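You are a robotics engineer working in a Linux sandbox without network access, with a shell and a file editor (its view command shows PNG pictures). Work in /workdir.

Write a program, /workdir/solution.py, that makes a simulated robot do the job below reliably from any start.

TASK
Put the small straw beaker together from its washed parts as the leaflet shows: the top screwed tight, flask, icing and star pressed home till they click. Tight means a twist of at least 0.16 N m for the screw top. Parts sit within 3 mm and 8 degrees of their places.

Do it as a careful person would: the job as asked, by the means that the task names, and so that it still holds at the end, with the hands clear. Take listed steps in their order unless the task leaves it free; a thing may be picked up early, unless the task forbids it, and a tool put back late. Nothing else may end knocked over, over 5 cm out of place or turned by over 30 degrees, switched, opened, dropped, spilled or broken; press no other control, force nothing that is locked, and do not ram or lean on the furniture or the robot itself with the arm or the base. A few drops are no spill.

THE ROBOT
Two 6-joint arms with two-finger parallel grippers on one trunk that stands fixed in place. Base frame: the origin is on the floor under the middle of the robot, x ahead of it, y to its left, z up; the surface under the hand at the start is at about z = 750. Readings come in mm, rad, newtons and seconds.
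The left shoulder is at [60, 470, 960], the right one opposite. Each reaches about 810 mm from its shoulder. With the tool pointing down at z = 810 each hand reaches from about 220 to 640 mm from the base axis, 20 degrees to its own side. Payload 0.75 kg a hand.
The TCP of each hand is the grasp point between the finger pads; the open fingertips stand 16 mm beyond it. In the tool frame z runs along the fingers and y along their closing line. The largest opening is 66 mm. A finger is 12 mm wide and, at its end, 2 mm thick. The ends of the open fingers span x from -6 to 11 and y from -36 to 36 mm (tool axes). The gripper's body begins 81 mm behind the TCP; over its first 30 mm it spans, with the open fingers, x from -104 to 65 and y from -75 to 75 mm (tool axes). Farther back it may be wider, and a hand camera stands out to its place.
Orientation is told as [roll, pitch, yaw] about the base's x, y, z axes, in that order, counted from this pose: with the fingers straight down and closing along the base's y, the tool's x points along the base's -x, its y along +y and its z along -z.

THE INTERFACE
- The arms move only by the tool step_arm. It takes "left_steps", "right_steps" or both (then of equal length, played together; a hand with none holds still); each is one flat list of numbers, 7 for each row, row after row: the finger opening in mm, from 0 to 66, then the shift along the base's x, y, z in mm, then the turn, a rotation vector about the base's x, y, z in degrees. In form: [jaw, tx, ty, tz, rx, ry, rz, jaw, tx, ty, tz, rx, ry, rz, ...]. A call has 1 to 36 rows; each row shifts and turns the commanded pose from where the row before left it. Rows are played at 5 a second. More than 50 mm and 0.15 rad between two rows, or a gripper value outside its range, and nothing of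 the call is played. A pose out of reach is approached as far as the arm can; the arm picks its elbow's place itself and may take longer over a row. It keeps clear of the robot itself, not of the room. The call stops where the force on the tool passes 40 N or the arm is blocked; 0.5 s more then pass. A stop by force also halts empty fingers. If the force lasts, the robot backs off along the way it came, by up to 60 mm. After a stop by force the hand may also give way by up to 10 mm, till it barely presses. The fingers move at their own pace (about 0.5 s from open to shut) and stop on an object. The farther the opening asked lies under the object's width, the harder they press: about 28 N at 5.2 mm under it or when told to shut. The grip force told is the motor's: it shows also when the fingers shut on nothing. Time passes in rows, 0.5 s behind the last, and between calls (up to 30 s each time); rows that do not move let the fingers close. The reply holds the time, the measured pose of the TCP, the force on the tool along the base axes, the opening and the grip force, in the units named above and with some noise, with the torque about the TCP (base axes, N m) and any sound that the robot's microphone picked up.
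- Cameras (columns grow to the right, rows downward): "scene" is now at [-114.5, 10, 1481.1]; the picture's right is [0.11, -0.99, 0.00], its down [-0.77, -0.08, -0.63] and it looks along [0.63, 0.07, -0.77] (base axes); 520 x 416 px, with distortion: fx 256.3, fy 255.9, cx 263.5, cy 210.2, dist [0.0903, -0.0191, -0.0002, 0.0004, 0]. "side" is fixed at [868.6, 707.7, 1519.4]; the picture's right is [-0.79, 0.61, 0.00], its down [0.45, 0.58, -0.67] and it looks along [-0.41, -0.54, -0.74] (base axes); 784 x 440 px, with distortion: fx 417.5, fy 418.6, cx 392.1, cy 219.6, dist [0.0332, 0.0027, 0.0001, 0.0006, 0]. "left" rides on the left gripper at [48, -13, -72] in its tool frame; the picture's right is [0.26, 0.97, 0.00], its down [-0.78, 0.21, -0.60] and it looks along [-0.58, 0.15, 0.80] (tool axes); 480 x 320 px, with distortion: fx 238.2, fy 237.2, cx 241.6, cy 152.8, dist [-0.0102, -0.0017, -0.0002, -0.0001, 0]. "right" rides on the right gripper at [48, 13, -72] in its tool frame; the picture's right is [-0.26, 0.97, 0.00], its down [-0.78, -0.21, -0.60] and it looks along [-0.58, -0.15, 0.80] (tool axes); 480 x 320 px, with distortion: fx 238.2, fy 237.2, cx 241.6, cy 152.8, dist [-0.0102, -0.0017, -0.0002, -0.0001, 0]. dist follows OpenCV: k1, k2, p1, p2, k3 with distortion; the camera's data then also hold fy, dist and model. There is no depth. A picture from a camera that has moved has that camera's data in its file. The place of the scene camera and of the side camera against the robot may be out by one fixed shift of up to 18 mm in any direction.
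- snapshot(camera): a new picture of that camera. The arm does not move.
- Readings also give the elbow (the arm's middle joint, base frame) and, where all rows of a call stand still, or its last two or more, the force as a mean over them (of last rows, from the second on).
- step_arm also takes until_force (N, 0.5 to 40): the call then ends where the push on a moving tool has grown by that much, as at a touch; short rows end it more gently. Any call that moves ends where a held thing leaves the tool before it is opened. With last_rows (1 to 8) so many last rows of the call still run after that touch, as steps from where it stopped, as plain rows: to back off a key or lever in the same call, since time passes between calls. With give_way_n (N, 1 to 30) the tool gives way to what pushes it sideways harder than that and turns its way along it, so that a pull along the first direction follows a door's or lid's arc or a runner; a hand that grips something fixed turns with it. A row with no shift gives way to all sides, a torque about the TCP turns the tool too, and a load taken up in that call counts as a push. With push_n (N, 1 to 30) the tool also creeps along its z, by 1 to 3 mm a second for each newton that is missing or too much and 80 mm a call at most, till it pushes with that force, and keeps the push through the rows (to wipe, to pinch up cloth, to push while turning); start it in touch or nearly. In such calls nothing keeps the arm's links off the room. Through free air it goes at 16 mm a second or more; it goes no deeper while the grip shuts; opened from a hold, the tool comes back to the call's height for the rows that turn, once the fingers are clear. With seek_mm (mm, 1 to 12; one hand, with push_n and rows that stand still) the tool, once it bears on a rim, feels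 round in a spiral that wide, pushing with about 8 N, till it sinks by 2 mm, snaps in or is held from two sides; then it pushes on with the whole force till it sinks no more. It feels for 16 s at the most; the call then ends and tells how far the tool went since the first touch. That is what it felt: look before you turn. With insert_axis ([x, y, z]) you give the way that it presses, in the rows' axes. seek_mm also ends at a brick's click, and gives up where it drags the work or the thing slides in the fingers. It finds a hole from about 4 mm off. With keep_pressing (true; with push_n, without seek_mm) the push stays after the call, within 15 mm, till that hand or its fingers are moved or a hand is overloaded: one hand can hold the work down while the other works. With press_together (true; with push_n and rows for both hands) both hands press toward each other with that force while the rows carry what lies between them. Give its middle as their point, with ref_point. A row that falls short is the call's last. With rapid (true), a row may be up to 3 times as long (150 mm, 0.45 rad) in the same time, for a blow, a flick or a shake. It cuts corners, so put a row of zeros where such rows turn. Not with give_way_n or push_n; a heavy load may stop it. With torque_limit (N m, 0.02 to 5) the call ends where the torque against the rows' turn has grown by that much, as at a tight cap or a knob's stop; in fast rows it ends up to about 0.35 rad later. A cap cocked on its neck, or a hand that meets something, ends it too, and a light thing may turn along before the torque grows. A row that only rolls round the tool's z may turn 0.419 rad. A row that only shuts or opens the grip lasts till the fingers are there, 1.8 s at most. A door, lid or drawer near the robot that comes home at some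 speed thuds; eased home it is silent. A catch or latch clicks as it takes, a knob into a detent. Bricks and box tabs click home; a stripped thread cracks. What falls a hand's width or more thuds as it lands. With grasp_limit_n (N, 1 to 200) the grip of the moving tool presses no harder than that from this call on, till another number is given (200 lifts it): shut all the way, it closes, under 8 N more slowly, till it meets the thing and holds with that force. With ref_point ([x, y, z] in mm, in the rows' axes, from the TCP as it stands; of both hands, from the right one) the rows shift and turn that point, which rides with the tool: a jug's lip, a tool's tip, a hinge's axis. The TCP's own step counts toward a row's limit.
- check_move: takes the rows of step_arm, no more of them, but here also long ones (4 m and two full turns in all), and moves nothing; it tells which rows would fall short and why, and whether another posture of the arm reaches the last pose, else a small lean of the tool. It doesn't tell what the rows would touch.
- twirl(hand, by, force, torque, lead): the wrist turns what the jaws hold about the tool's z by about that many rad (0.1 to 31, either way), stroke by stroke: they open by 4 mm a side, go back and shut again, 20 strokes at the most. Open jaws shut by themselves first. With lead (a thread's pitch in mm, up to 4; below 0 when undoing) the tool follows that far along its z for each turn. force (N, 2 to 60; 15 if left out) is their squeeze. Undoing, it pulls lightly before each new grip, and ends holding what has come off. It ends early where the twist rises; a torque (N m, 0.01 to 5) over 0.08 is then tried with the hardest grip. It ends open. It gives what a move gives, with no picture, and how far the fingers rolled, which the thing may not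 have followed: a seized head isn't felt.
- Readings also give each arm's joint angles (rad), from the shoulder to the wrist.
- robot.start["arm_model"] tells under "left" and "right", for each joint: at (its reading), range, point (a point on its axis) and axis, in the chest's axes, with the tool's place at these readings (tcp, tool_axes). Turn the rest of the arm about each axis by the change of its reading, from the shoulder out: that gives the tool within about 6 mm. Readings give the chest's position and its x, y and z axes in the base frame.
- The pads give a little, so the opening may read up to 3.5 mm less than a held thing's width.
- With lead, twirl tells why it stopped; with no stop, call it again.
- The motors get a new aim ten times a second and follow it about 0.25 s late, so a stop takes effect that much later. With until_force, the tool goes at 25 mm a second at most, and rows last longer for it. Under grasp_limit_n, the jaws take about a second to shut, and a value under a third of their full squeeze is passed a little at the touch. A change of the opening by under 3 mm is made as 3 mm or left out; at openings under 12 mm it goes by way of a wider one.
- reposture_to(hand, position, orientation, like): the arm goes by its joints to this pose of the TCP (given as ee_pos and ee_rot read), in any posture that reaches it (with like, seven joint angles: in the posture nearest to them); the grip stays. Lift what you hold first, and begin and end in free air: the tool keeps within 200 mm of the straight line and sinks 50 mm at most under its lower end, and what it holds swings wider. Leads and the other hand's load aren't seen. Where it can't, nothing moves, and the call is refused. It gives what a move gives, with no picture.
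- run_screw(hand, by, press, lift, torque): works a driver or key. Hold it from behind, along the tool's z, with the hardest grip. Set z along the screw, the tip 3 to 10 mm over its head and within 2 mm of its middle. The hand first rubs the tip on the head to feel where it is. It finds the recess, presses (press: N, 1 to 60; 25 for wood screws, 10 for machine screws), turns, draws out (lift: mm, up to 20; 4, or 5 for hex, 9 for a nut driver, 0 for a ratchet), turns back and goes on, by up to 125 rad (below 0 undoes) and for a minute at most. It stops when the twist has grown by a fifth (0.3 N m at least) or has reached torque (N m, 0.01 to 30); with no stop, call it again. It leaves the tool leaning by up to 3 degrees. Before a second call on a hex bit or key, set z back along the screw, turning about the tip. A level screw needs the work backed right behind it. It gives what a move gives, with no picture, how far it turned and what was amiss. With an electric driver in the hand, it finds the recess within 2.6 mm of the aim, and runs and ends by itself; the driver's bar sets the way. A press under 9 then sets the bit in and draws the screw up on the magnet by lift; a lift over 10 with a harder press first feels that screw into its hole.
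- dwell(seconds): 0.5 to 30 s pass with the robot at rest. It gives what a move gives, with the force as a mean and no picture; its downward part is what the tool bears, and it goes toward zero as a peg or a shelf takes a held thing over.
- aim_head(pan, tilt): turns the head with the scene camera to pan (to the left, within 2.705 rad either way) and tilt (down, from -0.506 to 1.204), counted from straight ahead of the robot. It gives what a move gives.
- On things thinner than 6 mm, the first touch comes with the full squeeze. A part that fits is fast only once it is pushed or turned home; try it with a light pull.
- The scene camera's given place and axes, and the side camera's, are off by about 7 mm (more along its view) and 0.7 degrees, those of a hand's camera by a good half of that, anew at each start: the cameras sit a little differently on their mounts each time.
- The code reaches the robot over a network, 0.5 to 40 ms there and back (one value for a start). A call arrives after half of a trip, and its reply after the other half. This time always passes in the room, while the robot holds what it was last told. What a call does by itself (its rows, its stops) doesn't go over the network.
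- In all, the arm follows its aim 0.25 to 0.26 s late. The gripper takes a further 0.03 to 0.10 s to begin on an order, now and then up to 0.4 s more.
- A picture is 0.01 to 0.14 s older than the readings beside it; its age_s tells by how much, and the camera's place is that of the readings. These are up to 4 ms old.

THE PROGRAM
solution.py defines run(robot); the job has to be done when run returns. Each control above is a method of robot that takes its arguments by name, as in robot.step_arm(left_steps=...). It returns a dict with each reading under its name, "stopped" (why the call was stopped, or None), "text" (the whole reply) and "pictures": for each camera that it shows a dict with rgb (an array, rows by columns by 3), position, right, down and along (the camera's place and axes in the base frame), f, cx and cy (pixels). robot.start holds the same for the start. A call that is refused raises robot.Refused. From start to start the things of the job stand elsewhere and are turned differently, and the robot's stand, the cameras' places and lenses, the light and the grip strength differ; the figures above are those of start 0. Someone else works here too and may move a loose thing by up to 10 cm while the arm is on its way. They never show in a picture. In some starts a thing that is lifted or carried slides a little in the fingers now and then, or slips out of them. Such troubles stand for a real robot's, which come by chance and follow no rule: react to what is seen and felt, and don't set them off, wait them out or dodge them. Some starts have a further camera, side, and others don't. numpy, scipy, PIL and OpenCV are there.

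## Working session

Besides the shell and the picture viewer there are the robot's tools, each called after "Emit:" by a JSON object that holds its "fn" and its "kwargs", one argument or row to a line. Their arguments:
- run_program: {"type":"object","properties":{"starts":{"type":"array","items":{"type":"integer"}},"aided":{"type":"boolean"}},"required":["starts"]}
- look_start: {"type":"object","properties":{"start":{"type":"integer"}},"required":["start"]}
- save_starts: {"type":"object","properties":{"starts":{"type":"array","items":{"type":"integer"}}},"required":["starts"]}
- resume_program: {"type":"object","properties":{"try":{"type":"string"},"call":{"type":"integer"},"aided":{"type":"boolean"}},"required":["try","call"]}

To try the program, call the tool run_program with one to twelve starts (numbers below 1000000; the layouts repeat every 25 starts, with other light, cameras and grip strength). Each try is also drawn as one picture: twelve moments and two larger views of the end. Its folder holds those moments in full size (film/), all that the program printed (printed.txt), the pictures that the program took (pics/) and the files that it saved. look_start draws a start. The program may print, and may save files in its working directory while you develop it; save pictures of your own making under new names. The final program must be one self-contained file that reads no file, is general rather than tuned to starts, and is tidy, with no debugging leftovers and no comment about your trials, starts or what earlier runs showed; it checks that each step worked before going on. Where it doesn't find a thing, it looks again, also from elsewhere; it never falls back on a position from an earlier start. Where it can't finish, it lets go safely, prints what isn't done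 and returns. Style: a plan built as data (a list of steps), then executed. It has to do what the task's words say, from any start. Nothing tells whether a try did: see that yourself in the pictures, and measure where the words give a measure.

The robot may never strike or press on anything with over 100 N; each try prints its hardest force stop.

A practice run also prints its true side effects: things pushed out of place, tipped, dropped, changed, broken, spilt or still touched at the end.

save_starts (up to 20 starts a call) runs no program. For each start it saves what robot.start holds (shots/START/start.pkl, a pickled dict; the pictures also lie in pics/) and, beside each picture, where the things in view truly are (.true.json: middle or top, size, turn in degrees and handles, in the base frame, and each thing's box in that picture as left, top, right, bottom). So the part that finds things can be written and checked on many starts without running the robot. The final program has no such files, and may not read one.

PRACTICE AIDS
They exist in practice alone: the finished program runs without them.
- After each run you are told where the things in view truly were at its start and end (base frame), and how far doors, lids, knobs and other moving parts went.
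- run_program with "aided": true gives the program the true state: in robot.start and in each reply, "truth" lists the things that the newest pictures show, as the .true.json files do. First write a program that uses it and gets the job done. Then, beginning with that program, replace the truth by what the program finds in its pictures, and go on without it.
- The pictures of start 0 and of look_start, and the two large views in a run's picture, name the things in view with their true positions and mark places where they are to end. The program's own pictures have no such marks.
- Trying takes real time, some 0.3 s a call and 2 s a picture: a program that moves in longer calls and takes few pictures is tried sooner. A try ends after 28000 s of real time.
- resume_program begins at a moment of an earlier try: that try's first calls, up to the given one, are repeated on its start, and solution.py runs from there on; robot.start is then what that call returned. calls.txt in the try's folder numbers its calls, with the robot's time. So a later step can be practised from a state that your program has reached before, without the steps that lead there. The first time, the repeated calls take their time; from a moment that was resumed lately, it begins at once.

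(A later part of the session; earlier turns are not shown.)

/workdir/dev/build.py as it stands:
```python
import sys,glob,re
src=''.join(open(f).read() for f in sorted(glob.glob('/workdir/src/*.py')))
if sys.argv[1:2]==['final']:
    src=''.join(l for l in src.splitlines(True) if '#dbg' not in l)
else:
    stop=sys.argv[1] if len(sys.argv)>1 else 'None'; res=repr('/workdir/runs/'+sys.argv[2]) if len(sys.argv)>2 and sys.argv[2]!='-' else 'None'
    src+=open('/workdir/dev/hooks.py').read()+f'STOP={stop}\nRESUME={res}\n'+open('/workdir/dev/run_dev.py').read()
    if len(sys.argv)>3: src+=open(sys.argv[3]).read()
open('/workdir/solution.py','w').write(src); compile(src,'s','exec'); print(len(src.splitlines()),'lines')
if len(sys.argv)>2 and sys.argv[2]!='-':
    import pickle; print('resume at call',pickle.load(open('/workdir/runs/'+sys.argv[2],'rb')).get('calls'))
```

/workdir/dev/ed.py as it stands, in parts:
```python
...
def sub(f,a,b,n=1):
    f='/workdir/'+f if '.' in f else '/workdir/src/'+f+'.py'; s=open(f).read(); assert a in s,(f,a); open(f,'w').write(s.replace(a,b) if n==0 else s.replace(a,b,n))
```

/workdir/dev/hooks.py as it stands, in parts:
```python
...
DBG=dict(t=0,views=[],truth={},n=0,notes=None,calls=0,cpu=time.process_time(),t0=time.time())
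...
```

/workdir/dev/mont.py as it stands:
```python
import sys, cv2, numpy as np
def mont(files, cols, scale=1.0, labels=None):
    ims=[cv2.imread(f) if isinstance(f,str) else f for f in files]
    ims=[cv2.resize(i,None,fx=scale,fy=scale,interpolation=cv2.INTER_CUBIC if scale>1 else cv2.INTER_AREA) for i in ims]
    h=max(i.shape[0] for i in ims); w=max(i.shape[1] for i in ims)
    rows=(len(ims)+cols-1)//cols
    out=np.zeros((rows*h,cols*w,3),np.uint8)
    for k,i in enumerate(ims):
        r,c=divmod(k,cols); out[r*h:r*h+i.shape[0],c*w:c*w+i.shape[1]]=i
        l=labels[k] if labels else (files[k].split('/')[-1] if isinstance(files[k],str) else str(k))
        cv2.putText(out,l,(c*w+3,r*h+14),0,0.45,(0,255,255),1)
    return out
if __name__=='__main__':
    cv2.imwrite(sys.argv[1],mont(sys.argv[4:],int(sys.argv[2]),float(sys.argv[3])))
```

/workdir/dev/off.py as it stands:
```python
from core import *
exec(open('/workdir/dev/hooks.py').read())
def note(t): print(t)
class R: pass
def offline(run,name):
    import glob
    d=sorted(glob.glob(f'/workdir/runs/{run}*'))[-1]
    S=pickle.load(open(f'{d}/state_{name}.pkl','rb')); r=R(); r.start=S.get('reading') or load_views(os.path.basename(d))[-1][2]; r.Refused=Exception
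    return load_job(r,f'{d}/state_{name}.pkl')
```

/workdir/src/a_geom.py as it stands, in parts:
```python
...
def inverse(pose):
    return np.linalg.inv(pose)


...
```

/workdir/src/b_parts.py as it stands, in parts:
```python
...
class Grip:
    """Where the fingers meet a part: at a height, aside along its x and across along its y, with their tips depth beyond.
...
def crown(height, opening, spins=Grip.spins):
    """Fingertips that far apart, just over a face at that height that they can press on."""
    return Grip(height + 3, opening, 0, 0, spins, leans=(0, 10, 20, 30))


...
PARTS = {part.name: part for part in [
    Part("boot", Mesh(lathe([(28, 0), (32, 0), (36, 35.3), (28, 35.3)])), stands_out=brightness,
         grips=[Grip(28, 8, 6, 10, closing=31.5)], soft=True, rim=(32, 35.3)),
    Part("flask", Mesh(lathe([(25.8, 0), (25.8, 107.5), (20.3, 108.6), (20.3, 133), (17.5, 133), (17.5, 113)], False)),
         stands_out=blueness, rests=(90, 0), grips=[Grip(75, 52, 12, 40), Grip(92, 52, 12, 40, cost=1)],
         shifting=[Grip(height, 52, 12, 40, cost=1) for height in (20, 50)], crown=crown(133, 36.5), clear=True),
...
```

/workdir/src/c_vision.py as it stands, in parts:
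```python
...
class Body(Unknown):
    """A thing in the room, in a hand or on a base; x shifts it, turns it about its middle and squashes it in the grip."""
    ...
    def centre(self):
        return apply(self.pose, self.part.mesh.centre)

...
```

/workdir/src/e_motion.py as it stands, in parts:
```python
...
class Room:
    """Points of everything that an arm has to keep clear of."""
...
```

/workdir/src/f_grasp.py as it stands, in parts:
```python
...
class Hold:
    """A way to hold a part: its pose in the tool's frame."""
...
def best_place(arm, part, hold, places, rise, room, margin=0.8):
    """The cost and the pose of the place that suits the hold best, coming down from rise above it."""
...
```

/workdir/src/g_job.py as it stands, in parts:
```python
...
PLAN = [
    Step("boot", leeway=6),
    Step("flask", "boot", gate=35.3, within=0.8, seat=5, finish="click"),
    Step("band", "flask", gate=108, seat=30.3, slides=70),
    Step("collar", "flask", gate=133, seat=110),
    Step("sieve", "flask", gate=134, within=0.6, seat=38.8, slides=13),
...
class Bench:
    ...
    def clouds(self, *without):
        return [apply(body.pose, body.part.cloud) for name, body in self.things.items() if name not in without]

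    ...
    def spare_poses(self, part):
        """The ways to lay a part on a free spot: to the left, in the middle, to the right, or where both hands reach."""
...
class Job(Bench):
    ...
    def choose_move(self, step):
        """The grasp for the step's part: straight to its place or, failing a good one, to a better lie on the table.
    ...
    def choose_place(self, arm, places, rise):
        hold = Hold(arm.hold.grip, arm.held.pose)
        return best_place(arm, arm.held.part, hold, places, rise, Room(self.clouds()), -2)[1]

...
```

```bash
cd /workdir; ls runs | tail -3; cat > dev/t12.py <<'EOF'
from off import *
import time
job=offline('063_start435','setback1048')
print({n:b.centre.round() for n,b in job.things.items()}, DBG['truth']['straw'], DBG['truth']['board'])
b=job.things['board'].pose
print('last seen straw in board frame', (inverse(b)@job.last_seen['straw']).round(2))
EOF
cd dev; python t12.py; cd ..; ls runs/063_start435/pics | tail -8
```

```text
063_start442
064_start3
064_start436
{'board': array([ 555., -185.,  791.]), 'leaflet': array([743., 219., 883.]), 'loop': array([ 513., -184.,  774.]), 'icing': array([567., 414., 759.]), 'star': array([371., -73., 758.]), 'boot': array([298.,  19., 769.]), 'flask': array([298.,  19., 823.]), 'band': array([298.,  20., 803.]), 'collar': array([297.,  20., 841.]), 'sieve': array([298.,  20., 846.]), 'seal': array([297.,  20., 896.]), 'top': array([297.,  19., 895.])} {'name': 'straw', 'centre': [543.0, -141.0, 770.0], 'size': [15.0, 15.0, 140.0], 'yaw': 17.0, 'tilt': 83, 'foot_top_z': [752.0, 788.0]} {'name': 'drying board', 'centre': [548.0, -189.0, 791.0], 'size': [260.0, 150.0, 82.0], 'yaw': -89.0, 'tilt': 0, 'foot_top_z': [750.0, 832.0]}
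last seen straw in board frame [[ 0.28  0.03 -0.96 16.75]
 [-0.96 -0.02 -0.28 14.5 ]
 [-0.03  1.    0.03 11.78]
 [ 0.    0.    0.    1.  ]]
820_right.json
820_right.png
908_right.json
908_right.png
923_left.json
923_left.png
924_right.json
924_right.png
```

```bash
cd /workdir; ls runs/063_start435/pics | sort -n | tail -16; python dev/mont.py view/a.png 3 1.2 $(ls runs/063_start435/pics/*.png | sort -t/ -k4 -n | tail -6)
```

```text
1107_right.json
1107_right.png
1109_right.json
1109_right.png
1113_right.json
1113_right.png
1115_right.json
1115_right.png
1120_right.json
1120_right.png
1122_right.json
1122_right.png
1126_right.json
1126_right.png
1128_right.json
1128_right.png
```

View /workdir/view/a.png

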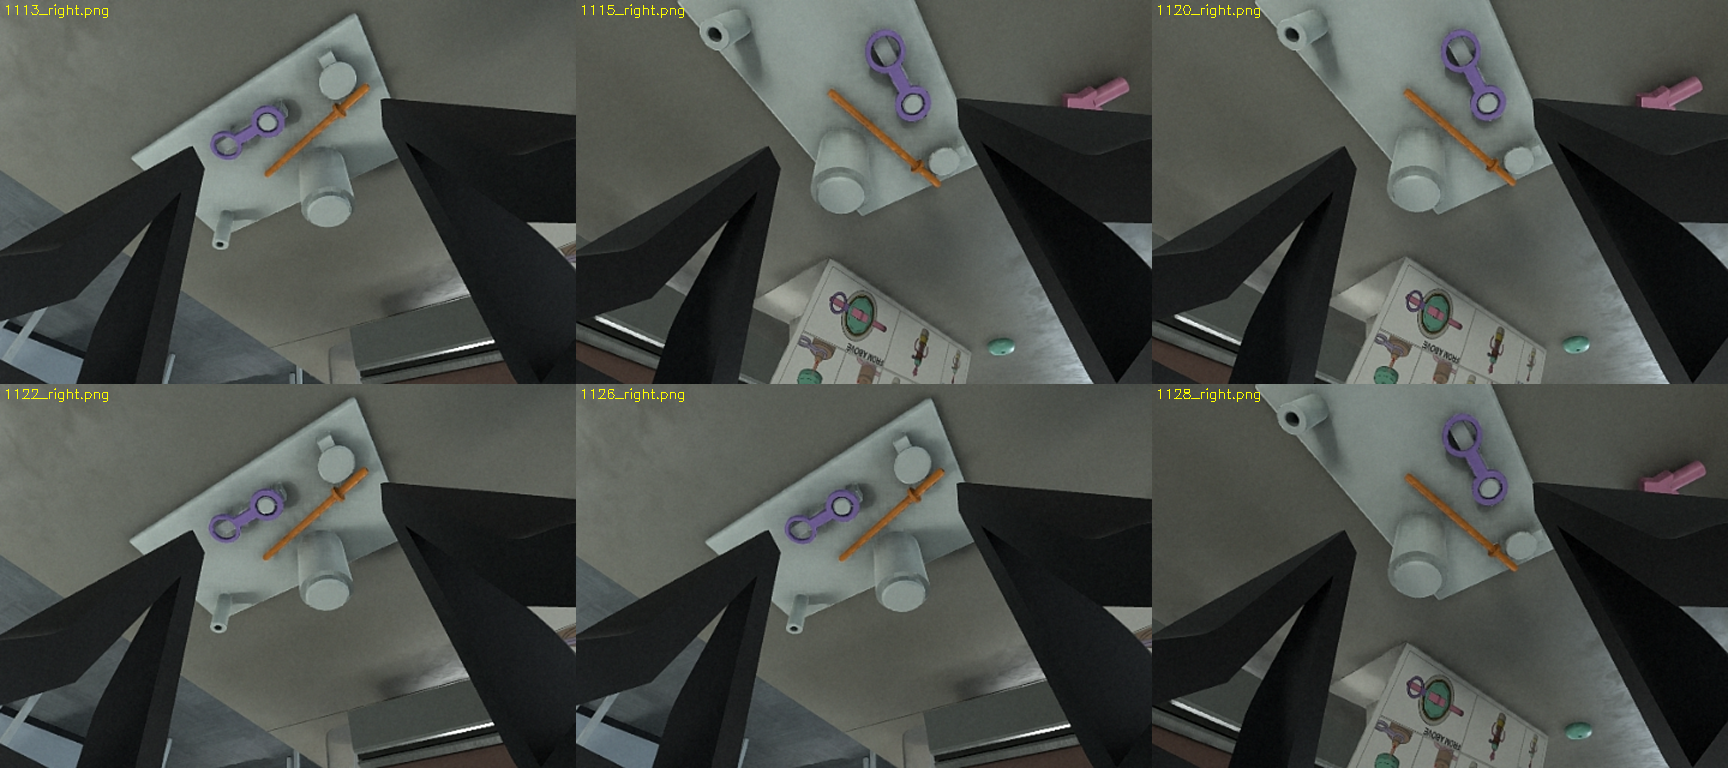

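```bash
cd /workdir; cat src/d_find.py; sed -n 140,335p src/c_vision.py
```

```text
# ---------------------------------------------------------------- finding things

WHOLE_TABLE = ((200, -560), (860, 800))
UNSETTLED = (15, 15, 5, 12 * DEG, 12 * DEG, 15 * DEG)
RACKED = (3, 3, 0.5, DEG, DEG, 3 * DEG)
LANDMARKS = ("band", "top", "icing", "sieve", "seal")


def background(level, hidden):
    """The level round each pixel: a wide median that hidden pixels do not sway."""
    small = cv2.resize(level, None, fx=0.25, fy=0.25, interpolation=cv2.INTER_AREA)
    low, span = small.min(), np.ptp(small) + 1e-3
    steps = np.where(hidden[::4, ::4], np.indices(small.shape).sum(0) % 2, (small - low) / span) * 255
    return cv2.resize(cv2.medianBlur(steps.astype(np.uint8), 41) * (span / 255) + low, level.shape[::-1])


class Evidence:
    """How much each pixel of a view looks like a part, where nothing known is in the picture."""

    def __init__(self, view, part, known=()):
        self.view, self.camera = view, view.camera()
        hidden = cv2.dilate(view.mask(*view.hands, *known), np.ones((5, 5))) > 0
        if part.colour is None:
            level = cv2.GaussianBlur(part.stands_out(view.rgb), None, 1)
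            looks = np.clip((level - background(level, hidden)) / 0.35, 0, 1)
        else:
            looks = likeness(view.rgb, part)
        self.map = np.dstack([looks * ~hidden, ~hidden]).astype(np.float32)

    def at(self, points):
        """The likeness and the visibility of points, both weighted by how large they are seen."""
        seen = apply(inverse(self.camera), points).astype(np.float32)
        pixels = self.view.project(seen).astype(np.float32)
        size = (seen[..., 2:] > 30) * (300 / np.maximum(seen[..., 2:], 250)) ** 2
        return cv2.remap(self.map, pixels, None, cv2.INTER_LINEAR) * size


def middle_of(part):
    return part.sparse.mean(0)


def resting(part, tilt, yaw, floor):
    """The part's pose as it rests on a floor, with its middle over the origin."""
    rotation = turn(yaw * Z) @ turn(tilt * DEG * X)
    return frame([*-(rotation @ middle_of(part))[:2], floor - (part.mesh.vertices @ rotation[2]).min()], rotation)


def likely_spots(evidence, part, area, floor, count):
    """The points of the area over which the pictures show the most of the part's looks."""
    height = apply(resting(part, part.rests[0], 0, floor), [0, 0, part.rim[1]] if part.rim else middle_of(part))[2]
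    grid = np.stack(np.meshgrid(*(np.arange(low, high, 4.0) for low, high in zip(*area)), height), -1)[:, :, 0]
    total = sum(each.at(grid) for each in evidence)
    if part.rim:
        off = np.hypot(*np.mgrid[-14:15, -14:15]) * 4 - part.rim[0]
        narrow, wide = (np.exp(-(off / width) ** 2) for width in (4, 12))
        share = cv2.filter2D(total[..., 0] / (total[..., 1] + 0.15), -1, narrow / narrow.sum() - 0.9 * wide / wide.sum())
    else:
        total = cv2.GaussianBlur(total, None, part.mesh.radius / 9)
        share = total[..., 0] / (total[..., 1] + 0.15)
    peaks = (share >= cv2.dilate(share, np.ones((15, 15)))) & (share > 0.02)
    return grid[peaks][np.argsort(-share[peaks])[:count]] * [1, 1, 0]


def likely_poses(evidence, part, spot, floor, tilts):
    """For each way to lie, the poses near the spot that cover most of the part's looks, as (share, pose)."""
    points = part.sparse[np.random.default_rng(0).permutation(len(part.sparse))[:70]]
    steps = [0] if part.rim else np.linspace(-0.6, 0.6, 11) * part.mesh.radius
    shifts = spot + np.array([(x, y, 0) for x in steps for y in steps])
    evidence = [each for each in evidence if each.at(shifts[None] + floor * Z)[..., 1].any()]
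    found = []
    for tilt in tilts if evidence else ():
        period = 2 * np.pi if tilt % 180 else part.symmetry
        poses = [resting(part, tilt, yaw, floor) for yaw in np.arange(0, period + 0.01, 10 * DEG)]
        clouds = np.vstack([apply(pose, points) + shifts[:, None] for pose in poses])
        total = sum(each.at(clouds) for each in evidence).mean(1).reshape(len(poses), -1, 2)
        share = total[..., 0] / (total[..., 1] + 0.1)
        merit = share * np.sqrt(total[..., 1])
        best = merit.max(1).argmax()
        for k in {best, (best + 18) % 36 if period > np.pi else best}:
            found.append((share[k, merit[k].argmax()], shifted(poses[k], shifts[merit[k].argmax()])))
    return found


def floors_under(part, spot, board):
    """The heights that a part may rest at there, and how flat it may lie on them."""
    beyond = (np.abs(apply(inverse(board.pose), spot)[:2]) - BOARD_HALF).max() if board else np.inf
    if beyond > part.mesh.radius + 15:
        return [TABLE], [RESTING]
    return [TABLE] * bool(beyond > -25) + [TABLE + BOARD_THICKNESS] * bool(beyond < 25), [RESTING, UNSETTLED]


def fitted(views, body, others, reaches=(14, 8, 4, 2)):
    """Fits the body from a rough guess; gives the share of its outline that is borne out."""
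    seeing = [view for view in views if view.shows(body)]
    return support(refine(seeing, [body], others, reaches, moving_views=False), body, doubt=20) if seeing else 0


def locate(views, part, things, area=WHOLE_TABLE):
    """Finds a part that lies loose, among the things known so far; None where nothing fits."""
    others = [body for body in things.values() if body.part is not part]
    masked = [body for body in others if part.colour is None or not (body.part.clear or body.part.name == "board")]
    evidence = [Evidence(view, part, masked) for view in views]
    tried = [(0.0, 0.0, None)]

    def attempt(share, pose, spread):
        body = Body(part, pose, spread)
        tried.append((fitted(views, body, others) - 0.06 * (spread is UNSETTLED), share, body))
        tried.sort(key=lambda entry: -entry[0])
        note(f"    guess {part.name} share {share:.2f} support {[e[0] for e in tried if e[2] is body][0]:.2f} at {body.centre.round()} axis {body.pose[:3, 2].round(2)}")  #dbg

    for spot in likely_spots(evidence, part, area, TABLE, 5):
        floors, spreads = floors_under(part, spot, things.get("board"))
        guesses = sorted((guess for floor in floors for guess in likely_poses(evidence, part, spot, floor, part.rests)),
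                         key=lambda guess: -guess[0])
        for share, pose in guesses[:5]:
            if share > max(0.1, 0.7 * guesses[0][0]):
                for spread in spreads:
                    attempt(share, pose, spread)
        if tried[0][0] > 0.6:
            return tried[0][2]
    random = np.random.default_rng(0)
    for _ in range(24):
        agreed, share, body = tried[0]
        if 0.2 < agreed < 0.6 and UNSETTLED in floors_under(part, body.centre, things.get("board"))[1]:
            jolted = body.anew(UNSETTLED)
            jolted.x[:6] = random.normal(size=6) * [3, 3, 3, 0.25, 0.25, 0.25]
            attempt(share, jolted.pose, UNSETTLED)
    agreed, share, body = tried[0]
    return body if agreed > (0.33 if part.colour and share > 0.3 else 0.48) else None


def sweep(terms, low, high):
    """The pose on the table, with x, y and yaw within bounds, that best suits the terms: (evidence, points, weights)."""
    random = np.random.default_rng(0)
    tries = random.uniform(low, high, (20000, 3))
    for spread in (20, 10, 4, 0):
        merit = 0
        for evidence, points, weights in terms:
            flat = (points[:, :2] @ [1, 1j]) * np.exp(1j * tries[:, 2:]) + tries[:, :2] @ [[1], [1j]]
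            placed = np.dstack([flat.real, flat.imag, 0 * flat.real + points[:, 2] + TABLE])
            total = sum(each.at(placed) for each in evidence)
            merit = merit + ((total[..., 0] - 0.2 * total[..., 1]) / (total[..., 1] + 0.2)) @ weights
        best = tries[np.argsort(-merit)[:40]]
        tries = np.repeat(best, 50, 0) + spread * random.normal(size=(2000, 3)) * [1, 1, 0.006]
    return frame([*best[0, :2], TABLE], turn(best[0, 2] * Z))


def locate_board(views):
    """The board, as a bright oblong with the colours of the racked parts in their places."""
    part = PARTS["board"]
    edge = np.array([(x, y) for x in (-1, -0.4, 0.4, 1) for y in (-1, 0, 1) if abs(x) == 1 or y])
    points = np.vstack([np.c_[edge * (BOARD_HALF + out), np.full(len(edge), height)] for out, height in ((-14, 8), (16, 0))])
    terms = [([Evidence(view, part) for view in views], points, np.repeat([1, -1], len(edge)))]
    for name in ON_BOARD:
        cloud = apply(ON_BOARD[name], PARTS[name].sparse)
        cloud = np.random.default_rng(0).permutation(cloud[cloud[:, 2] > 55 * (name == "straw")])[:8]
        terms.append(([Evidence(view, PARTS[name]) for view in views], cloud, np.ones(len(cloud))))
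    body = Body(part, sweep(terms, (*WHOLE_TABLE[0], -np.pi), (*WHOLE_TABLE[1], np.pi)))
    agreed = fitted(views, body, [])
    note(f"    board {body.centre} {agreed:.2f}")  #dbg
    return body if agreed > 0.35 else None


def locate_racked(views, name, things):
    """A part in its own place on the board; None if it is not there."""
    body = Body(PARTS[name], things["board"].pose @ ON_BOARD[name], RACKED)
    return body if fitted(views, body, [other for other in things.values() if other.part is not body.part]) > 0.3 else None


def locate_leaflet(views, things):
    """The leaflet, as the pose that has the most brightness on its sheet and the least next to it."""
    part = PARTS["leaflet"]
    across, up = np.array([(x, s) for x in (-235, -190, -60, 60, 190, 235) for s in (-25, 20, 150, 280)]).T
    points = np.c_[across, np.where(up > 0, 0.485, 1) * up, np.maximum(0.875 * up, 0)]
    weights = np.where((np.abs(across) < 210) & (up > 0), 1, -1)
    terms = [([Evidence(view, part, things.values()) for view in views], points, weights)]
    body = Body(part, sweep(terms, (400, -400, -2.4), (850, 700, -0.7)))
    agreed = fitted(views, body, list(things.values()))
    note(f"    leaflet {body.centre} {agreed:.2f}")  #dbg
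    return body if agreed > 0.3 else None


def rough_calibration(views):
    """Finds the round, coloured parts in each view alone and brings the arms to agree on where they stand."""
    matches, bodies = [], []
    for part in (PARTS[name] for name in LANDMARKS):
        floor = TABLE + ON_BOARD.get(part.name, np.eye(4))[2, 3]
        sightings = []
        for view in views:
            evidence = [Evidence(view, part)]
            for spot in likely_spots(evidence, part, WHOLE_TABLE, floor, 2):
                for _, pose in likely_poses(evidence, part, spot, floor, [0]):
                    body = Body(part, pose, (20, 20, 8, 3 * DEG, 3 * DEG, 1e-3))
                    found = refine([view], [body], [], (10, 5, 2), moving_views=False)
                    if support(found, body, doubt=12) > 0.45:
                        sightings.append((pose[:3, 3] * [1, 1, 0], found[0]))
        if sightings:
            groups = [{id(m.view): (spot, m) for spot, m in sightings[::-1] if np.linalg.norm(spot - middle) < 55}.values()
                      for middle, _ in sightings]
            spots, group = zip(*max(groups, key=lambda group: sum(m.agreed().sum() for _, m in group)))
            bodies.append(Body(part, shifted(resting(part, 0, 0, floor), np.mean(spots, 0)), (30, 30, *RESTING[2:5], 1e-3)))
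            matches += [replace(m, body=bodies[-1]) for m in group]
            note(f"  landmark {part.name} {len(group)} of {len(sightings)} {[views.index(m.view) for m in group]}")  #dbg
    matches += [match(view, finger, [], 3) for view in views for finger in view.fingers]
    for tolerance in (30, 10, 4, 1.5):
        adjust(matches, [*views[0].calibrations.values(), *bodies], tolerance)
    calibrate(views, bodies, (10, 5, 3))


def calibrate(views, bodies, reaches, others=()):
    """Fits the arms' calibrations and the bodies to all views together."""
    for reach in reaches:
        matches = [match(view, body, [*bodies, *others], reach) for view in views for body in bodies if view.shows(body)]
        matches += [match(view, finger, [], 3) for view in views for finger in view.fingers]
        adjust(matches, [*views[0].calibrations.values(), *bodies, *views], max(reach / 3, 0.5))


def find_things(views):
    """Everything that the views show on the table; calibrates the arms on the way."""
    rough_calibration(views)
    things = {}

    def add(name, body):
        if body:
            things[name] = body

    add("board", locate_board(views))
    add("leaflet", locate_leaflet(views, things))
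    for name in ON_BOARD if "board" in things else ():
        add(name, locate_racked(views, name, things))
    for names in (("band", "top", "icing", "sieve"), ("collar", "star", "flask", "boot", *ON_BOARD)):
        for name in names:
            add(name, things.get(name) or locate(views, PARTS[name], things))
        bodies = [body for name, body in things.items() if name != "leaflet"]
        calibrate(views, bodies, (6, 3, 2), [body for body in things.values() if body not in bodies])
    return things
        mask = np.zeros((self.height, self.width), np.uint8)
        for body in bodies:
            for corners in np.clip(self.project(self.triangles(body)) * 8, -1e5, 1e5).round().astype(np.int32):
                cv2.fillConvexPoly(mask, corners, 1, shift=3)
        return mask


def balanced(rgb):
    """The picture with its commonest colour, the table's, made neutral."""
    rgb = rgb.astype(np.float32)
    pixels = rgb[::4, ::4].reshape(-1, 3)
    light = pixels.mean(1)
    pixels = pixels[(light >= np.percentile(light, 45)) & (light < 245)]
    if len(pixels) == 0:
        return rgb
    level = np.median(pixels.mean(1))
    cast = np.median(pixels / (pixels.mean(1, keepdims=True) + 1e-3), axis=0)
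    return (rgb / np.maximum(cast, 0.3) * (120 / max(level, 20))).astype(np.float32)


def likeness(rgb, part):
    """From 0 to 1: how much these colours are the part's."""
    ratio = chroma(rgb) / part.colour
    strength = np.clip((np.abs(ratio) - 0.25) / 0.35, 0, 1)
    return strength * np.exp(-(np.angle(ratio) / 0.35) ** 4)


def covered(points, triangles, slack):
    """Which points, in the camera's frame, lie behind one of the triangles."""
    if len(points) == 0:
        return np.zeros(0, bool)
    rays = points / points[:, 2:]
    flat = triangles[:, :, :2] / triangles[:, :, 2:]
    near = np.all((flat.max(1) >= rays[:, :2].min(0)) & (flat.min(1) <= rays[:, :2].max(0)), 1)
    triangles = triangles[near & (np.abs(np.linalg.det(triangles)) > 1e-3)]
    shares = np.linalg.inv(triangles).astype(np.float32)
    a, b, c = (rays.astype(np.float32) @ shares[:, :, k].T for k in range(3))
    return ((a >= 0) & (b >= 0) & (c >= 0) & ((a + b + c) * (points[:, 2:] - slack) > 1)).any(1)


def outline(view, body, others):
    """Visible points of the body's edges, their normals in the picture, and which bound its shape."""
    pose, mesh = view.sees(body), body.part.mesh
    front = mesh.facing(inverse(pose)[:3, 3])[mesh.sides]
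    ends = apply(pose, mesh.vertices)[mesh.edges]
    rim = front[:, 0] != front[:, 1]
    chosen = np.flatnonzero((rim | (mesh.sharp & front.all(1))) & (ends[:, :, 2].min(1) > 3))
    lengths = np.linalg.norm(np.diff(view.project(ends[chosen]), axis=1)[:, 0], axis=1)
    total = np.cumsum(np.minimum(lengths, 600))
    marks = np.arange(1.5, total[-1] if len(total) else 0, 3.0)
    slot = np.searchsorted(total, marks)
    share = ((total[slot] - marks) / np.minimum(lengths[slot], 600))[:, None]
    edge = chosen[slot]
    points = ends[edge, 0] * share + ends[edge, 1] * (1 - share)
    planes = np.cross(ends[edge, 0], ends[edge, 1])
    planes *= -np.sign((planes * apply(pose, mesh.middles[mesh.sides[edge, 0]])).sum(1))[:, None]
    normals = planes[:, :2] / (np.linalg.norm(planes[:, :2], axis=1, keepdims=True) + 1e-9)
    keep = view.inside(view.project(points), 4) & body.part.trusted(apply(inverse(pose), points))
    points, normals, edge, share = points[keep], normals[keep], edge[keep], share[keep]
    step = np.c_[normals / view.focal, np.zeros(len(points))] * points[:, 2:]
    own = view.triangles(body)
    keep = ~covered(points + 0.05 * step, own, 0.6)
    others = [view.triangles(other) for other in others if other.part is not body.part]
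    for side in (-2.5, 2.5) if others else ():
        keep &= ~covered(points + side * step, np.vstack(others), -1.5)
    outer = rim[edge] & ~covered(points + 1.5 * step, own, -1e4)
    return apply(inverse(pose), points[keep]), normals[keep], outer[keep]


@dataclass
class Match:
    """Points of a body's edges and the lines in a picture that they were found on."""
    view: View
    body: Body
    points: np.ndarray
    normals: np.ndarray
    found: np.ndarray
    weights: np.ndarray
    outer: np.ndarray

    def misses(self):
        pixels = self.view.project(apply(self.view.sees(self.body), self.points))
        return ((pixels - self.found) * self.normals).sum(1)

    def agreed(self):
        """Which of the points that bound the body's shape were found where they belong."""
        return ((np.abs(self.misses()) < 1.0) & (self.weights > 0.25))[self.outer]


def match(view, body, others, reach):
    """Looks for each edge point along its normal, up to reach pixels off."""
    part = body.part
    points, normals, outer = outline(view, body, [*others, *view.hands])
    if reach > 3 and not part.clear:
        points, normals, outer = points[outer], normals[outer], outer[outer]
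    pixels = view.project(apply(view.sees(body), points))
    if len(points) == 0:
        return Match(view, body, points, normals, pixels, np.zeros(0), outer)
    offsets = np.arange(-reach - 3, reach + 3.1, 0.5)
    lines = pixels[:, None] + offsets[:, None] * normals[:, None]
    along = (normals[:, ::-1] * [-1, 1])[:, None]
    colours = sum(cv2.remap(view.rgb, (lines + k * along).astype(np.float32), None, cv2.INTER_CUBIC,
                            borderMode=cv2.BORDER_REPLICATE) for k in (-1, 0, 1)) / 3
    within, beyond = colours[:, 3:-9], colours[:, 9:-3]
    slope = colours[:, 7:-5] - colours[:, 5:-7]
    change = beyond - within
    change -= 0.6 * change.mean(-1, keepdims=True)
    contrast = np.linalg.norm(change, axis=-1)
    steepness = np.maximum((slope * change).sum(-1) / (contrast + 1e-6), 0)
    if part.colour is None:
        fitting = np.where(part.stands_out(np.maximum(within, 0)) > part.stands_out(np.maximum(beyond, 0)), 1.0, 0.1)
    else:
        fitting = likeness(colours[:, 2:-10], part) * (1 - 0.6 * likeness(colours[:, 10:-2], part))
    fitting = np.where(outer[:, None], fitting, 0.4)
    offsets = offsets[6:-6]
    peak = np.zeros(steepness.shape, bool)
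    peak[:, 1:-1] = (steepness[:, 1:-1] >= steepness[:, :-2]) & (steepness[:, 1:-1] > steepness[:, 2:])
    quality = peak * fitting * steepness / (steepness + 6)
    best = np.clip(np.argmax(quality * np.exp(-0.5 * (offsets / reach) ** 2), 1), 1, len(offsets) - 2)
    rows = np.arange(len(points))
    before, top, after = (steepness[rows, best + k] for k in (-1, 0, 1))
    offset = offsets[best] + 0.25 * np.clip((after - before) / (2 * top - before - after + 1e-6), -1, 1)
    weights = np.where(top > 2.5, quality[rows, best], 0)
    return Match(view, body, points, normals, pixels + offset[:, None] * normals, weights, outer)


def adjust(matches, unknowns, tolerance=0.7, rounds=3):
    """Robust least squares of the unknowns on the matched edges; gives their covariance."""
    sizes = np.cumsum([0] + [len(unknown.x) for unknown in unknowns])
    columns = {id(unknown): np.arange(a, b) for unknown, a, b in zip(unknowns, sizes, sizes[1:])}
    prior = np.concatenate([unknown.spread for unknown in unknowns]) ** -2.0
    matches = [m for m in matches if len(m.points)]
    links = [sensitivity(m, [u for u in unknowns if bears_on(u, m)]) for m in matches]
    for _ in range(rounds):
        normal = np.diag(prior)
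        gradient = prior * np.concatenate([unknown.x for unknown in unknowns])
        for m, (used, link) in zip(matches, links):
            if not used:
                continue
            seen = apply(m.view.sees(m.body), m.points)
            pull = m.normals * m.view.focal / seen[:, 2:]
            pull = np.c_[pull, -(pull * seen[:, :2]).sum(1) / seen[:, 2]]
            jacobian = (pull[:, :, None] * np.c_[seen, np.ones(len(seen))][:, None]).reshape(-1, 12) @ link
            misses = ((m.view.project(seen) - m.found) * m.normals).sum(1)
            weights = m.weights / (1 + (misses / tolerance) ** 2) ** 2 / max(tolerance, 0.8) ** 2
            index = np.concatenate([columns[id(unknown)] for unknown in used])
            normal[np.ix_(index, index)] += jacobian.T @ (jacobian * weights[:, None])
            gradient[index] += jacobian.T @ (misses * weights)
        step = np.linalg.solve(normal, -gradient)
        for unknown in unknowns:
            unknown.x += step[columns[id(unknown)]]
    return np.linalg.inv(normal)


def bears_on(unknown, m):
    if isinstance(unknown, Calibration):
        return unknown.hand in (m.view.hand, m.body.hand)
    return unknown is m.view or unknown is m.body or unknown is m.body.base


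def sensitivity(m, unknowns, step=1e-5):
    """How the body moves in the camera's frame with each of the unknown numbers."""
    back, changes = inverse(m.view.sees(m.body)), []
    for unknown in unknowns:
        for k in range(len(unknown.x)):
            unknown.x[k] += step
            changes.append((m.view.sees(m.body) @ back - np.eye(4))[:3].ravel() / step)
            unknown.x[k] -= step
    return unknowns, np.array(changes).T


def refine(views, bodies, others, reaches=(12, 6, 3, 2), moving_views=True):
    """Fits the bodies to the pictures, from coarse to fine; gives the last matches."""
    for reach in reaches:
        matches = [match(view, body, others, reach) for view in views for body in bodies]
        adjust(matches, [*bodies, *views] if moving_views else bodies, max(reach / 3, 0.5))
    return matches


def support(matches, *bodies, doubt=4):
    """The share of the bodies' visible outline that the pictures bear out."""
    agreed = np.concatenate([[], *(m.agreed() for m in matches if m.body in bodies)])
    return agreed.sum() / (len(agreed) + doubt)


def calibrate_mount(view):
    """Places the camera on its hand where the fingers' outlines lie on the strongest edges of the picture."""
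    calibration, tried = view.calibrations[view.hand], []
    for start in itertools.product(range(-6, 7, 4), range(-6, 7, 4), range(-18, 19, 6)):
        calibration.x[11:] = [*start, 0, 0, 0]
        for reach in (12, 8, 4, 2):
            matches = [match(view, finger, [], reach) for finger in view.fingers]
            adjust(matches, [calibration], reach / 3, 2)
        tried.append((np.concatenate([m.agreed() * m.weights[m.outer] ** 3 for m in matches]).mean(), list(calibration.x)))
    calibration.x[:] = max(tried)[1]
    return tried  #dbg
```

```bash
cd /workdir/dev; cat ed.py; cat > e1.py <<'EOF'
from ed import sub
sub('g_job','''    def choose_place(self, arm, places, rise):
        hold = Hold(arm.hold.grip, arm.held.pose)
        return best_place(arm, arm.held.part, hold, places, rise, Room(self.clouds()), -2)[1]
''','''    def choose_place(self, arm, places, rise, margin=-2):
        hold = Hold(arm.hold.grip, arm.held.pose)
        return best_place(arm, arm.held.part, hold, places, rise, Room(self.clouds()), margin)[1]
''')
sub('g_job','''[(0, pose) for pose in self.spare_poses(arm.held.part)], 30)''','''[(0, pose) for pose in self.spare_poses(arm.held.part)], 30, -7)''')
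sub('b_parts','''Grip(126, 7, 0, 8, cost=3)]),''','''Grip(126, 7, 0, 8, cost=3)],
         shifting=[Grip(height, 7, depth, 8, leans=range(60, 121, 10), cost=3 - depth) for height in (15, 40, 65, 90)
                   for depth in (2, 0)]),''')
sub('b_parts','''grips=[Grip(96.7, 41, 3, 12)], crown=crown(97.6, 35)),''','''grips=[Grip(96.7, 41, 3, 12)], crown=crown(97.6, 35),
         shifting=[Grip(height, 32, 5, 12, leans=range(50, 131, 10), cost=2) for height in (15, 45, 70)]),''')
EOF
python e1.py; cd ..; python dev/build.py None - dev/x_loop.py; cat dev/core.py; cat > dev/t12.py <<'EOF'
from off import *
import time
job=offline('063_start435','setback1048')
job.things['straw']=Body(PARTS['straw'],job.last_seen['straw'])
step=PLAN[7]; t=time.time()
m=job.choose_move(step); print(m.cost,m.part.name,m.arm.hand,m.hold.lean,m.hold.grip.height,m.hold.grip.depth,m.stopovers and len(m.stopovers),time.time()-t, m.place.round(1))
EOF
cd dev; python t12.py
```

```text
import os
def sub(f,a,b,n=1):
    f='/workdir/'+f if '.' in f else '/workdir/src/'+f+'.py'; s=open(f).read(); assert a in s,(f,a); open(f,'w').write(s.replace(a,b) if n==0 else s.replace(a,b,n))
2550 lines
import os,glob
os.environ.setdefault('OMP_NUM_THREADS','1'); os.environ.setdefault('OPENBLAS_NUM_THREADS','1')
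for _f in sorted(glob.glob('/workdir/src/*.py')): exec(compile(open(_f).read(),_f,'exec'))
import pickle
np.set_printoptions(precision=2,suppress=True,linewidth=170)
def posture_of(o,h): return Posture(frame(o[h+'_ee_pos'],Rotation.from_euler('xyz',o[h+'_ee_rot']).as_matrix()@TOOL_DOWN),np.delete(o[h+'_joint angles'],2),o[h+'_width'])
def views_of(L,cals,first=None):
    V=[];prev=first
    for tag,o in L:
        if 'left_ee_pos' in o: prev=o
        for h,P in o['pictures'].items():
            if h in HANDS:
                v=View(h,P,{k:posture_of(prev,k) for k in HANDS},cals); v.tag=tag; v.raw=P['rgb']; v.truth=o.get('truth'); V.append(v)
    for h in HANDS:
        G=[inverse(v.postures[h].pose)@v.told for v in V if v.hand==h]
        if G: cals[h].told_mount=frame(np.mean(G,0)[:3,3],Rotation.from_matrix(np.mean(G,0)[:3,:3]).as_matrix())
    return V
def draw(view,matches,s=3,crop=None,gamma=.75):
    im=cv2.resize((255*np.clip(view.rgb/255,0,1)**gamma).astype(np.uint8)[:,:,::-1],None,fx=s,fy=s,interpolation=cv2.INTER_CUBIC)
    for m in matches:
        if m.view is not view or not len(m.points): continue
        px=view.project(apply(view.sees(m.body),m.points)); r=m.misses()
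        for p,f,w,e,o in zip(px,m.found,m.weights,r,m.outer):
            c=((0,255,0) if o else (255,255,0)) if abs(e)<1 and w>.15 else (0,0,255)
            cv2.circle(im,tuple(((p+.5)*s*8-4).astype(int)),8,c,-1,cv2.LINE_AA,3)
    if crop is not None:
        x,y,w,h=crop; x=int(np.clip(x-w/2,0,view.width-w)); y=int(np.clip(y-h/2,0,view.height-h)); im=im[y*s:(y+h)*s,x*s:(x+w)*s]
    return im
def load_views(d):
    L=[]
    with open(f'/workdir/runs/{d}/views.pkl','rb') as f:
        while True:
            try: L.append(pickle.load(f))
            except EOFError: return L
def load_state(d,name):
    S=pickle.load(open(f'/workdir/runs/{d}/state_{name}.pkl','rb')); cals={h:Calibration(h) for h in HANDS}
    for h,a in zip(HANDS,S['arms']): cals[h].x[:]=a[0]; cals[h].told_mount=a[1]
    return S,cals
def view_of(rec,cals):
    h,P,o,t=rec; P=dict(P); P['rgb']=cv2.imdecode(P['rgb'],1); v=View(h,P,{k:posture_of(o,k) for k in HANDS},cals); v.truth=t; v.reading=o; return v
def load_all(p):
    L=[]
    with open(p,'rb') as f:
        while True:
            try: L.append(pickle.load(f))
            except EOFError: return L
9.05381058261429 straw right 90 90 2 48 58.19881749153137 [[   0.5   -0.1    0.9  269.6]
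 [   0.9   -0.1   -0.5 -240.6]
 [   0.2    1.     0.   753.6]
 [   0.     0.     0.     1. ]]
```

Emit:
{"fn": "run_program", "kwargs": {
  "starts": [436,3],
  "aided": true
}}

```text
start 436: the program ran to its end; ended at 145 s after 89 calls; force stops 0; side effects: none; picture: runs/065_start436/film.png
truly, at the start (base frame, mm): striped boot middle [430.0, 114.0, 767.0], turned 22.0 degrees; grip band middle [283.0, 301.0, 766.0], turned -19.0 degrees; handle collar middle [336.0, -18.0, 782.0], turned 36.0 degrees; fruit sieve middle [693.0, 484.0, 801.0], turned -149.0 degrees; seal ring middle [441.0, -13.0, 774.0], turned -104.0 degrees; straw middle [478.0, -217.0, 828.0], turned -104.0 degrees; carrying loop middle [419.0, -104.0, 774.0], turned -104.0 degrees; small flask middle [592.0, 257.0, 776.0], turned 24.0 degrees; screw top middle [527.0, 442.0, 770.0], turned -139.0 degrees; icing dome middle [397.0, 327.0, 759.0], turned -132.0 degrees; small star cap middle [701.0, -221.0, 757.0], turned -30.0 degrees; drying board middle [457.0, -114.0, 791.0], turned -104.0 degrees
truly, at the end (base frame, mm): striped boot middle [430.0, 114.0, 767.0], turned 22.0 degrees; grip band middle [283.0, 301.0, 766.0], turned -19.0 degrees; handle collar middle [336.0, -18.0, 782.0], turned 36.0 degrees; fruit sieve middle [693.0, 484.0, 801.0], turned -149.0 degrees; seal ring middle [441.0, -13.0, 774.0], turned -104.0 degrees; straw middle [478.0, -217.0, 828.0], turned -104.0 degrees; carrying loop middle [302.0, -299.0, 752.0], turned -92.0 degrees; small flask middle [592.0, 257.0, 776.0], turned 24.0 degrees; screw top middle [527.0, 442.0, 770.0], turned -139.0 degrees; icing dome middle [397.0, 327.0, 759.0], turned -132.0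 degrees; small star cap middle [701.0, -221.0, 757.0], turned -30.0 degrees; drying board middle [457.0, -114.0, 791.0], turned -104.0 degrees
aceback (most recent call last):
  File "solution.py", line 2545, in run
    take(part.grips[1:],'table10')
    ~~~~^^^^^^^^^^^^^^^^^^^^^^^^^^
  File "solution.py", line 2542, in take
    job.look_in_hand(arm)
    ~~~~~~~~~~~~~~~~^^^^^
  File "solution.py", line 1769, in look_in_hand
    raise Slip(f"the {held.part.name} is not in the fingers", arm)
<run_path>.Slip: the loop is not in the fingers

start 3: the program ran to its end; ended at 141 s after 80 calls; force stops 0; side effects: none; picture: runs/065_start3/film.png
truly, at the start (base frame, mm): striped boot middle [483.0, 243.0, 767.0], turned 169.0 degrees; grip band middle [367.0, 336.0, 766.0], turned -96.0 degrees; handle collar middle [658.0, -155.0, 765.0], turned 42.0 degrees; fruit sieve middle [561.0, 403.0, 801.0], turned 17.0 degrees; seal ring middle [501.0, -79.0, 774.0], turned -88.0 degrees; straw middle [594.0, -266.0, 828.0], turned -88.0 degrees; carrying loop middle [505.0, -173.0, 774.0], turned -88.0 degrees; small flask middle [371.0, 174.0, 776.0], turned -115.0 degrees; screw top middle [557.0, 99.0, 770.0], turned 160.0 degrees; icing dome middle [578.0, 294.0, 759.0], turned 70.0 degrees; small star cap middle [347.0, -37.0, 757.0], turned -48.0 degrees; drying board middle [545.0, -173.0, 791.0], turned -88.0 degrees
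truly, at the end (base frame, mm): striped boot middle [483.0, 243.0, 767.0], turned 169.0 degrees; grip band middle [367.0, 336.0, 766.0], turned -96.0 degrees; handle collar middle [658.0, -155.0, 765.0], turned 42.0 degrees; fruit sieve middle [561.0, 403.0, 801.0], turned 17.0 degrees; seal ring middle [501.0, -79.0, 774.0], turned -88.0 degrees; straw middle [594.0, -266.0, 828.0], turned -88.0 degrees; carrying loop middle [322.0, -161.0, 752.0], turned -99.0 degrees; small flask middle [371.0, 174.0, 776.0], turned -115.0 degrees; screw top middle [557.0, 99.0, 770.0], turned 160.0 degrees; icing dome middle [578.0, 294.0, 759.0], turned 70.0 degrees; small star cap middle [347.0, -37.0, 757.0], turned -48.0 degrees; drying board middle [545.0, -173.0, 791.0], turned -88.0 degrees
 line 1161, in nudge
    self.follow([self.aim + change + play], pace=20)
    ~~~~~~~~~~~^^^^^^^^^^^^^^^^^^^^^^^^^^^^^^^^^^^^^
  File "solution.py", line 1133, in follow
    raise Slip(message, self) if "left the tool" in message else Setback(message)
<run_path>.Slip: the right arm was stopped: stopped in row 2 (right hand): the held thing left the tool; the commanded pose is now the measured one
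```

```bash
cd /workdir; for s in 436 3; do awk '/table10/{p=1} p' runs/065_start$s/notes.txt | cut -c1-170 | head -42; done; python dev/mont.py view/a.png 2 0.9 runs/065_start*/m*_table10*.jpg
```

```text
129 pick loop table10 right lean 0 spin 180 depth 1.4
129    glide ahead 43.8 off [-0.7  3.5 -0.1] twist 0.7 push -2.5
130    glide ahead 23.3 off [ 0.1  1.1 -0. ] twist 0.0 push 0.6
131    glide ahead 8.2 off [-0.2  0.1 -0. ] twist 0.0 push 1.5
132    glide ahead 2.6 off [ 0.7  0.7 -0. ] twist 0.0 push 1.0
133    glide ahead 1.0 off [ 0.2 -1.5  0. ] twist 0.8 push 1.6
133    glide ahead 0.7 off [-0.1 -0.5  0. ] twist 0.0 push -0.6
133    glide ahead 16.1 off [-0.1 -0.5  0. ] twist 0.0 push -0.6
134    glide ahead 10.7 off [ 0.7  1.6 -0. ] twist 0.0 push 0.8
135    glide ahead 4.3 off [ 0.1  1.1 -0. ] twist 0.0 push 0.9
136    glide ahead 2.0 off [-0.4  0.2 -0. ] twist 0.0 push 1.6
136    glide ahead 1.4 off [-0.3 -0.  -0. ] twist 0.0 push 1.1
137    glide ahead 0.5 off [-0.5 -0.5  0. ] twist 0.0 push 0.9
141  shut 0.0 force 20.3 at (np.float64(0.025168270449323717), array([-0.20831316, -1.6352636 ,  0.02328878]))
141 SETBACK the fingers missed
141   truth 
141    glide ahead 14.0 off [0. 0. 0.] twist 0.0 push 0.0
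142    glide ahead 4.7 off [-0.2 -0.2  0. ] twist 0.0 push 1.2
143    glide ahead 2.0 off [-0.2 -0.4  0. ] twist 0.0 push 2.5
144    glide ahead 0.4 off [-0.9 -0.6  0. ] twist 0.0 push 1.7
145  lifted w 0.0
145   truth loop [302.0, -299.0, 752.0] 0° [750.0, 755.0]
145   m023 0.14 loop at [ 297.2 -283.1  775.8] tilt 28.1 d [ 0.  -0.1  0. ] [ 0.   0.3 -0.5] sq -0.01 true-est [  3.9   4.3 -37. ] tilt 0
145 Traceback (most recent call last):
  File "solution.py", line 2545, in run
    take(part.grips[1:],'table10')
    ~~~~^^^^^^^^^^^^^^^^^^^^^^^^^^
  File "solution.py", line 2542, in take
    job.look_in_hand(arm)
    ~~~~~~~~~~~~~~~~^^^^^
  File "solution.py", line 1769, in look_in_hand
    raise Slip(f"the {held.part.name} is not in the fingers", arm)
<run_path>.Slip: the loop is not in the fingers

128 pick loop table10 right lean 0 spin 180 depth 1.4
128    glide ahead 40.4 off [ 1.1  3.3 -0.1] twist 1.6 push -1.9
130    glide ahead 21.0 off [ 0.9  0.7 -0. ] twist 0.9 push 0.4
130    glide ahead 7.0 off [ 1.1  0.5 -0. ] twist 0.0 push 0.5
131    glide ahead 1.9 off [ 1.   0.1 -0. ] twist 0.0 push 0.7
132    glide ahead 1.3 off [ 0.5 -0.2  0. ] twist 0.0 push 0.2
132    glide ahead -0.1 off [ 0.4 -0.4  0. ] twist 0.0 push 0.4
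132    glide ahead 15.3 off [ 0.4 -0.4  0. ] twist 0.0 push 0.4
133    glide ahead 11.1 off [-1.3 -1.2  0. ] twist 0.0 push 1.2
134    glide ahead 5.2 off [-0.5 -0.7  0. ] twist 0.0 push 1.1
135    glide ahead 1.7 off [ 0.  -0.1  0. ] twist 0.0 push 1.2
136    glide ahead 0.8 off [ 0.1  0.1 -0. ] twist 0.0 push 0.9
136    glide ahead -0.5 off [ 0.3  0.2 -0. ] twist 0.0 push 1.4
140  shut 15.2 force 8.0 at (np.float64(-2.046924391138465), array([ 0.14980098,  1.45949793, -0.03249905]))
140 SETBACK the fingers missed
140   truth 
140    glide ahead 14.0 off [0. 0. 0.] twist 0.0 push 0.2
141   >> stopped in row 2 (right hand): the held thing left the tool; the commanded pose is now the measured one
141 Traceback (most recent call last):
  File "solution.py", line 2545, in run
    take(part.grips[1:],'table10')
    ~~~~^^^^^^^^^^^^^^^^^^^^^^^^^^
  File "solution.py", line 2540, in take
    job.lift(arm); note(f' lifted w {arm.posture.width}')
    ~~~~~~~~^^^^^
  File "solution.py", line 2015, in lift
    arm.glide(shifted(arm.pose, height * Z), Z, arm.hold.grip.pad, within=4, pace=10, feel=18)
    ~~~~~~~~~^^^^^^^^^^^^^^^^^^^^^^^^^^^^^^^^^^^^^^^^^^^^^^^^^^^^^^^^^^^^^^^^^^^^^^^^^^^^^^^^^
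  File "solution.py", line 1189, in glide
    self.nudge(point, 0.7 * aside + step * way, 0.5 * twist)
    ~~~~~~~~~~^^^^^^^^^^^^^^^^^^^^^^^^^^^^^^^^^^^^^^^^^^^^^^
  File "solution.py", line 1161, in nudge
    self.follow([self.aim + change + play], pace=20)
    ~~~~~~~~~~~^^^^^^^^^^^^^^^^^^^^^^^^^^^^^^^^^^^^^
  File "solution.py", line 1133, in follow
    raise Slip(message, self) if "left the tool" in message else Setback(message)
<run_path>.Slip: the right arm was stopped: stopped in row 2 (right hand): the held thing left the tool; the commanded pose is now the measured one
```

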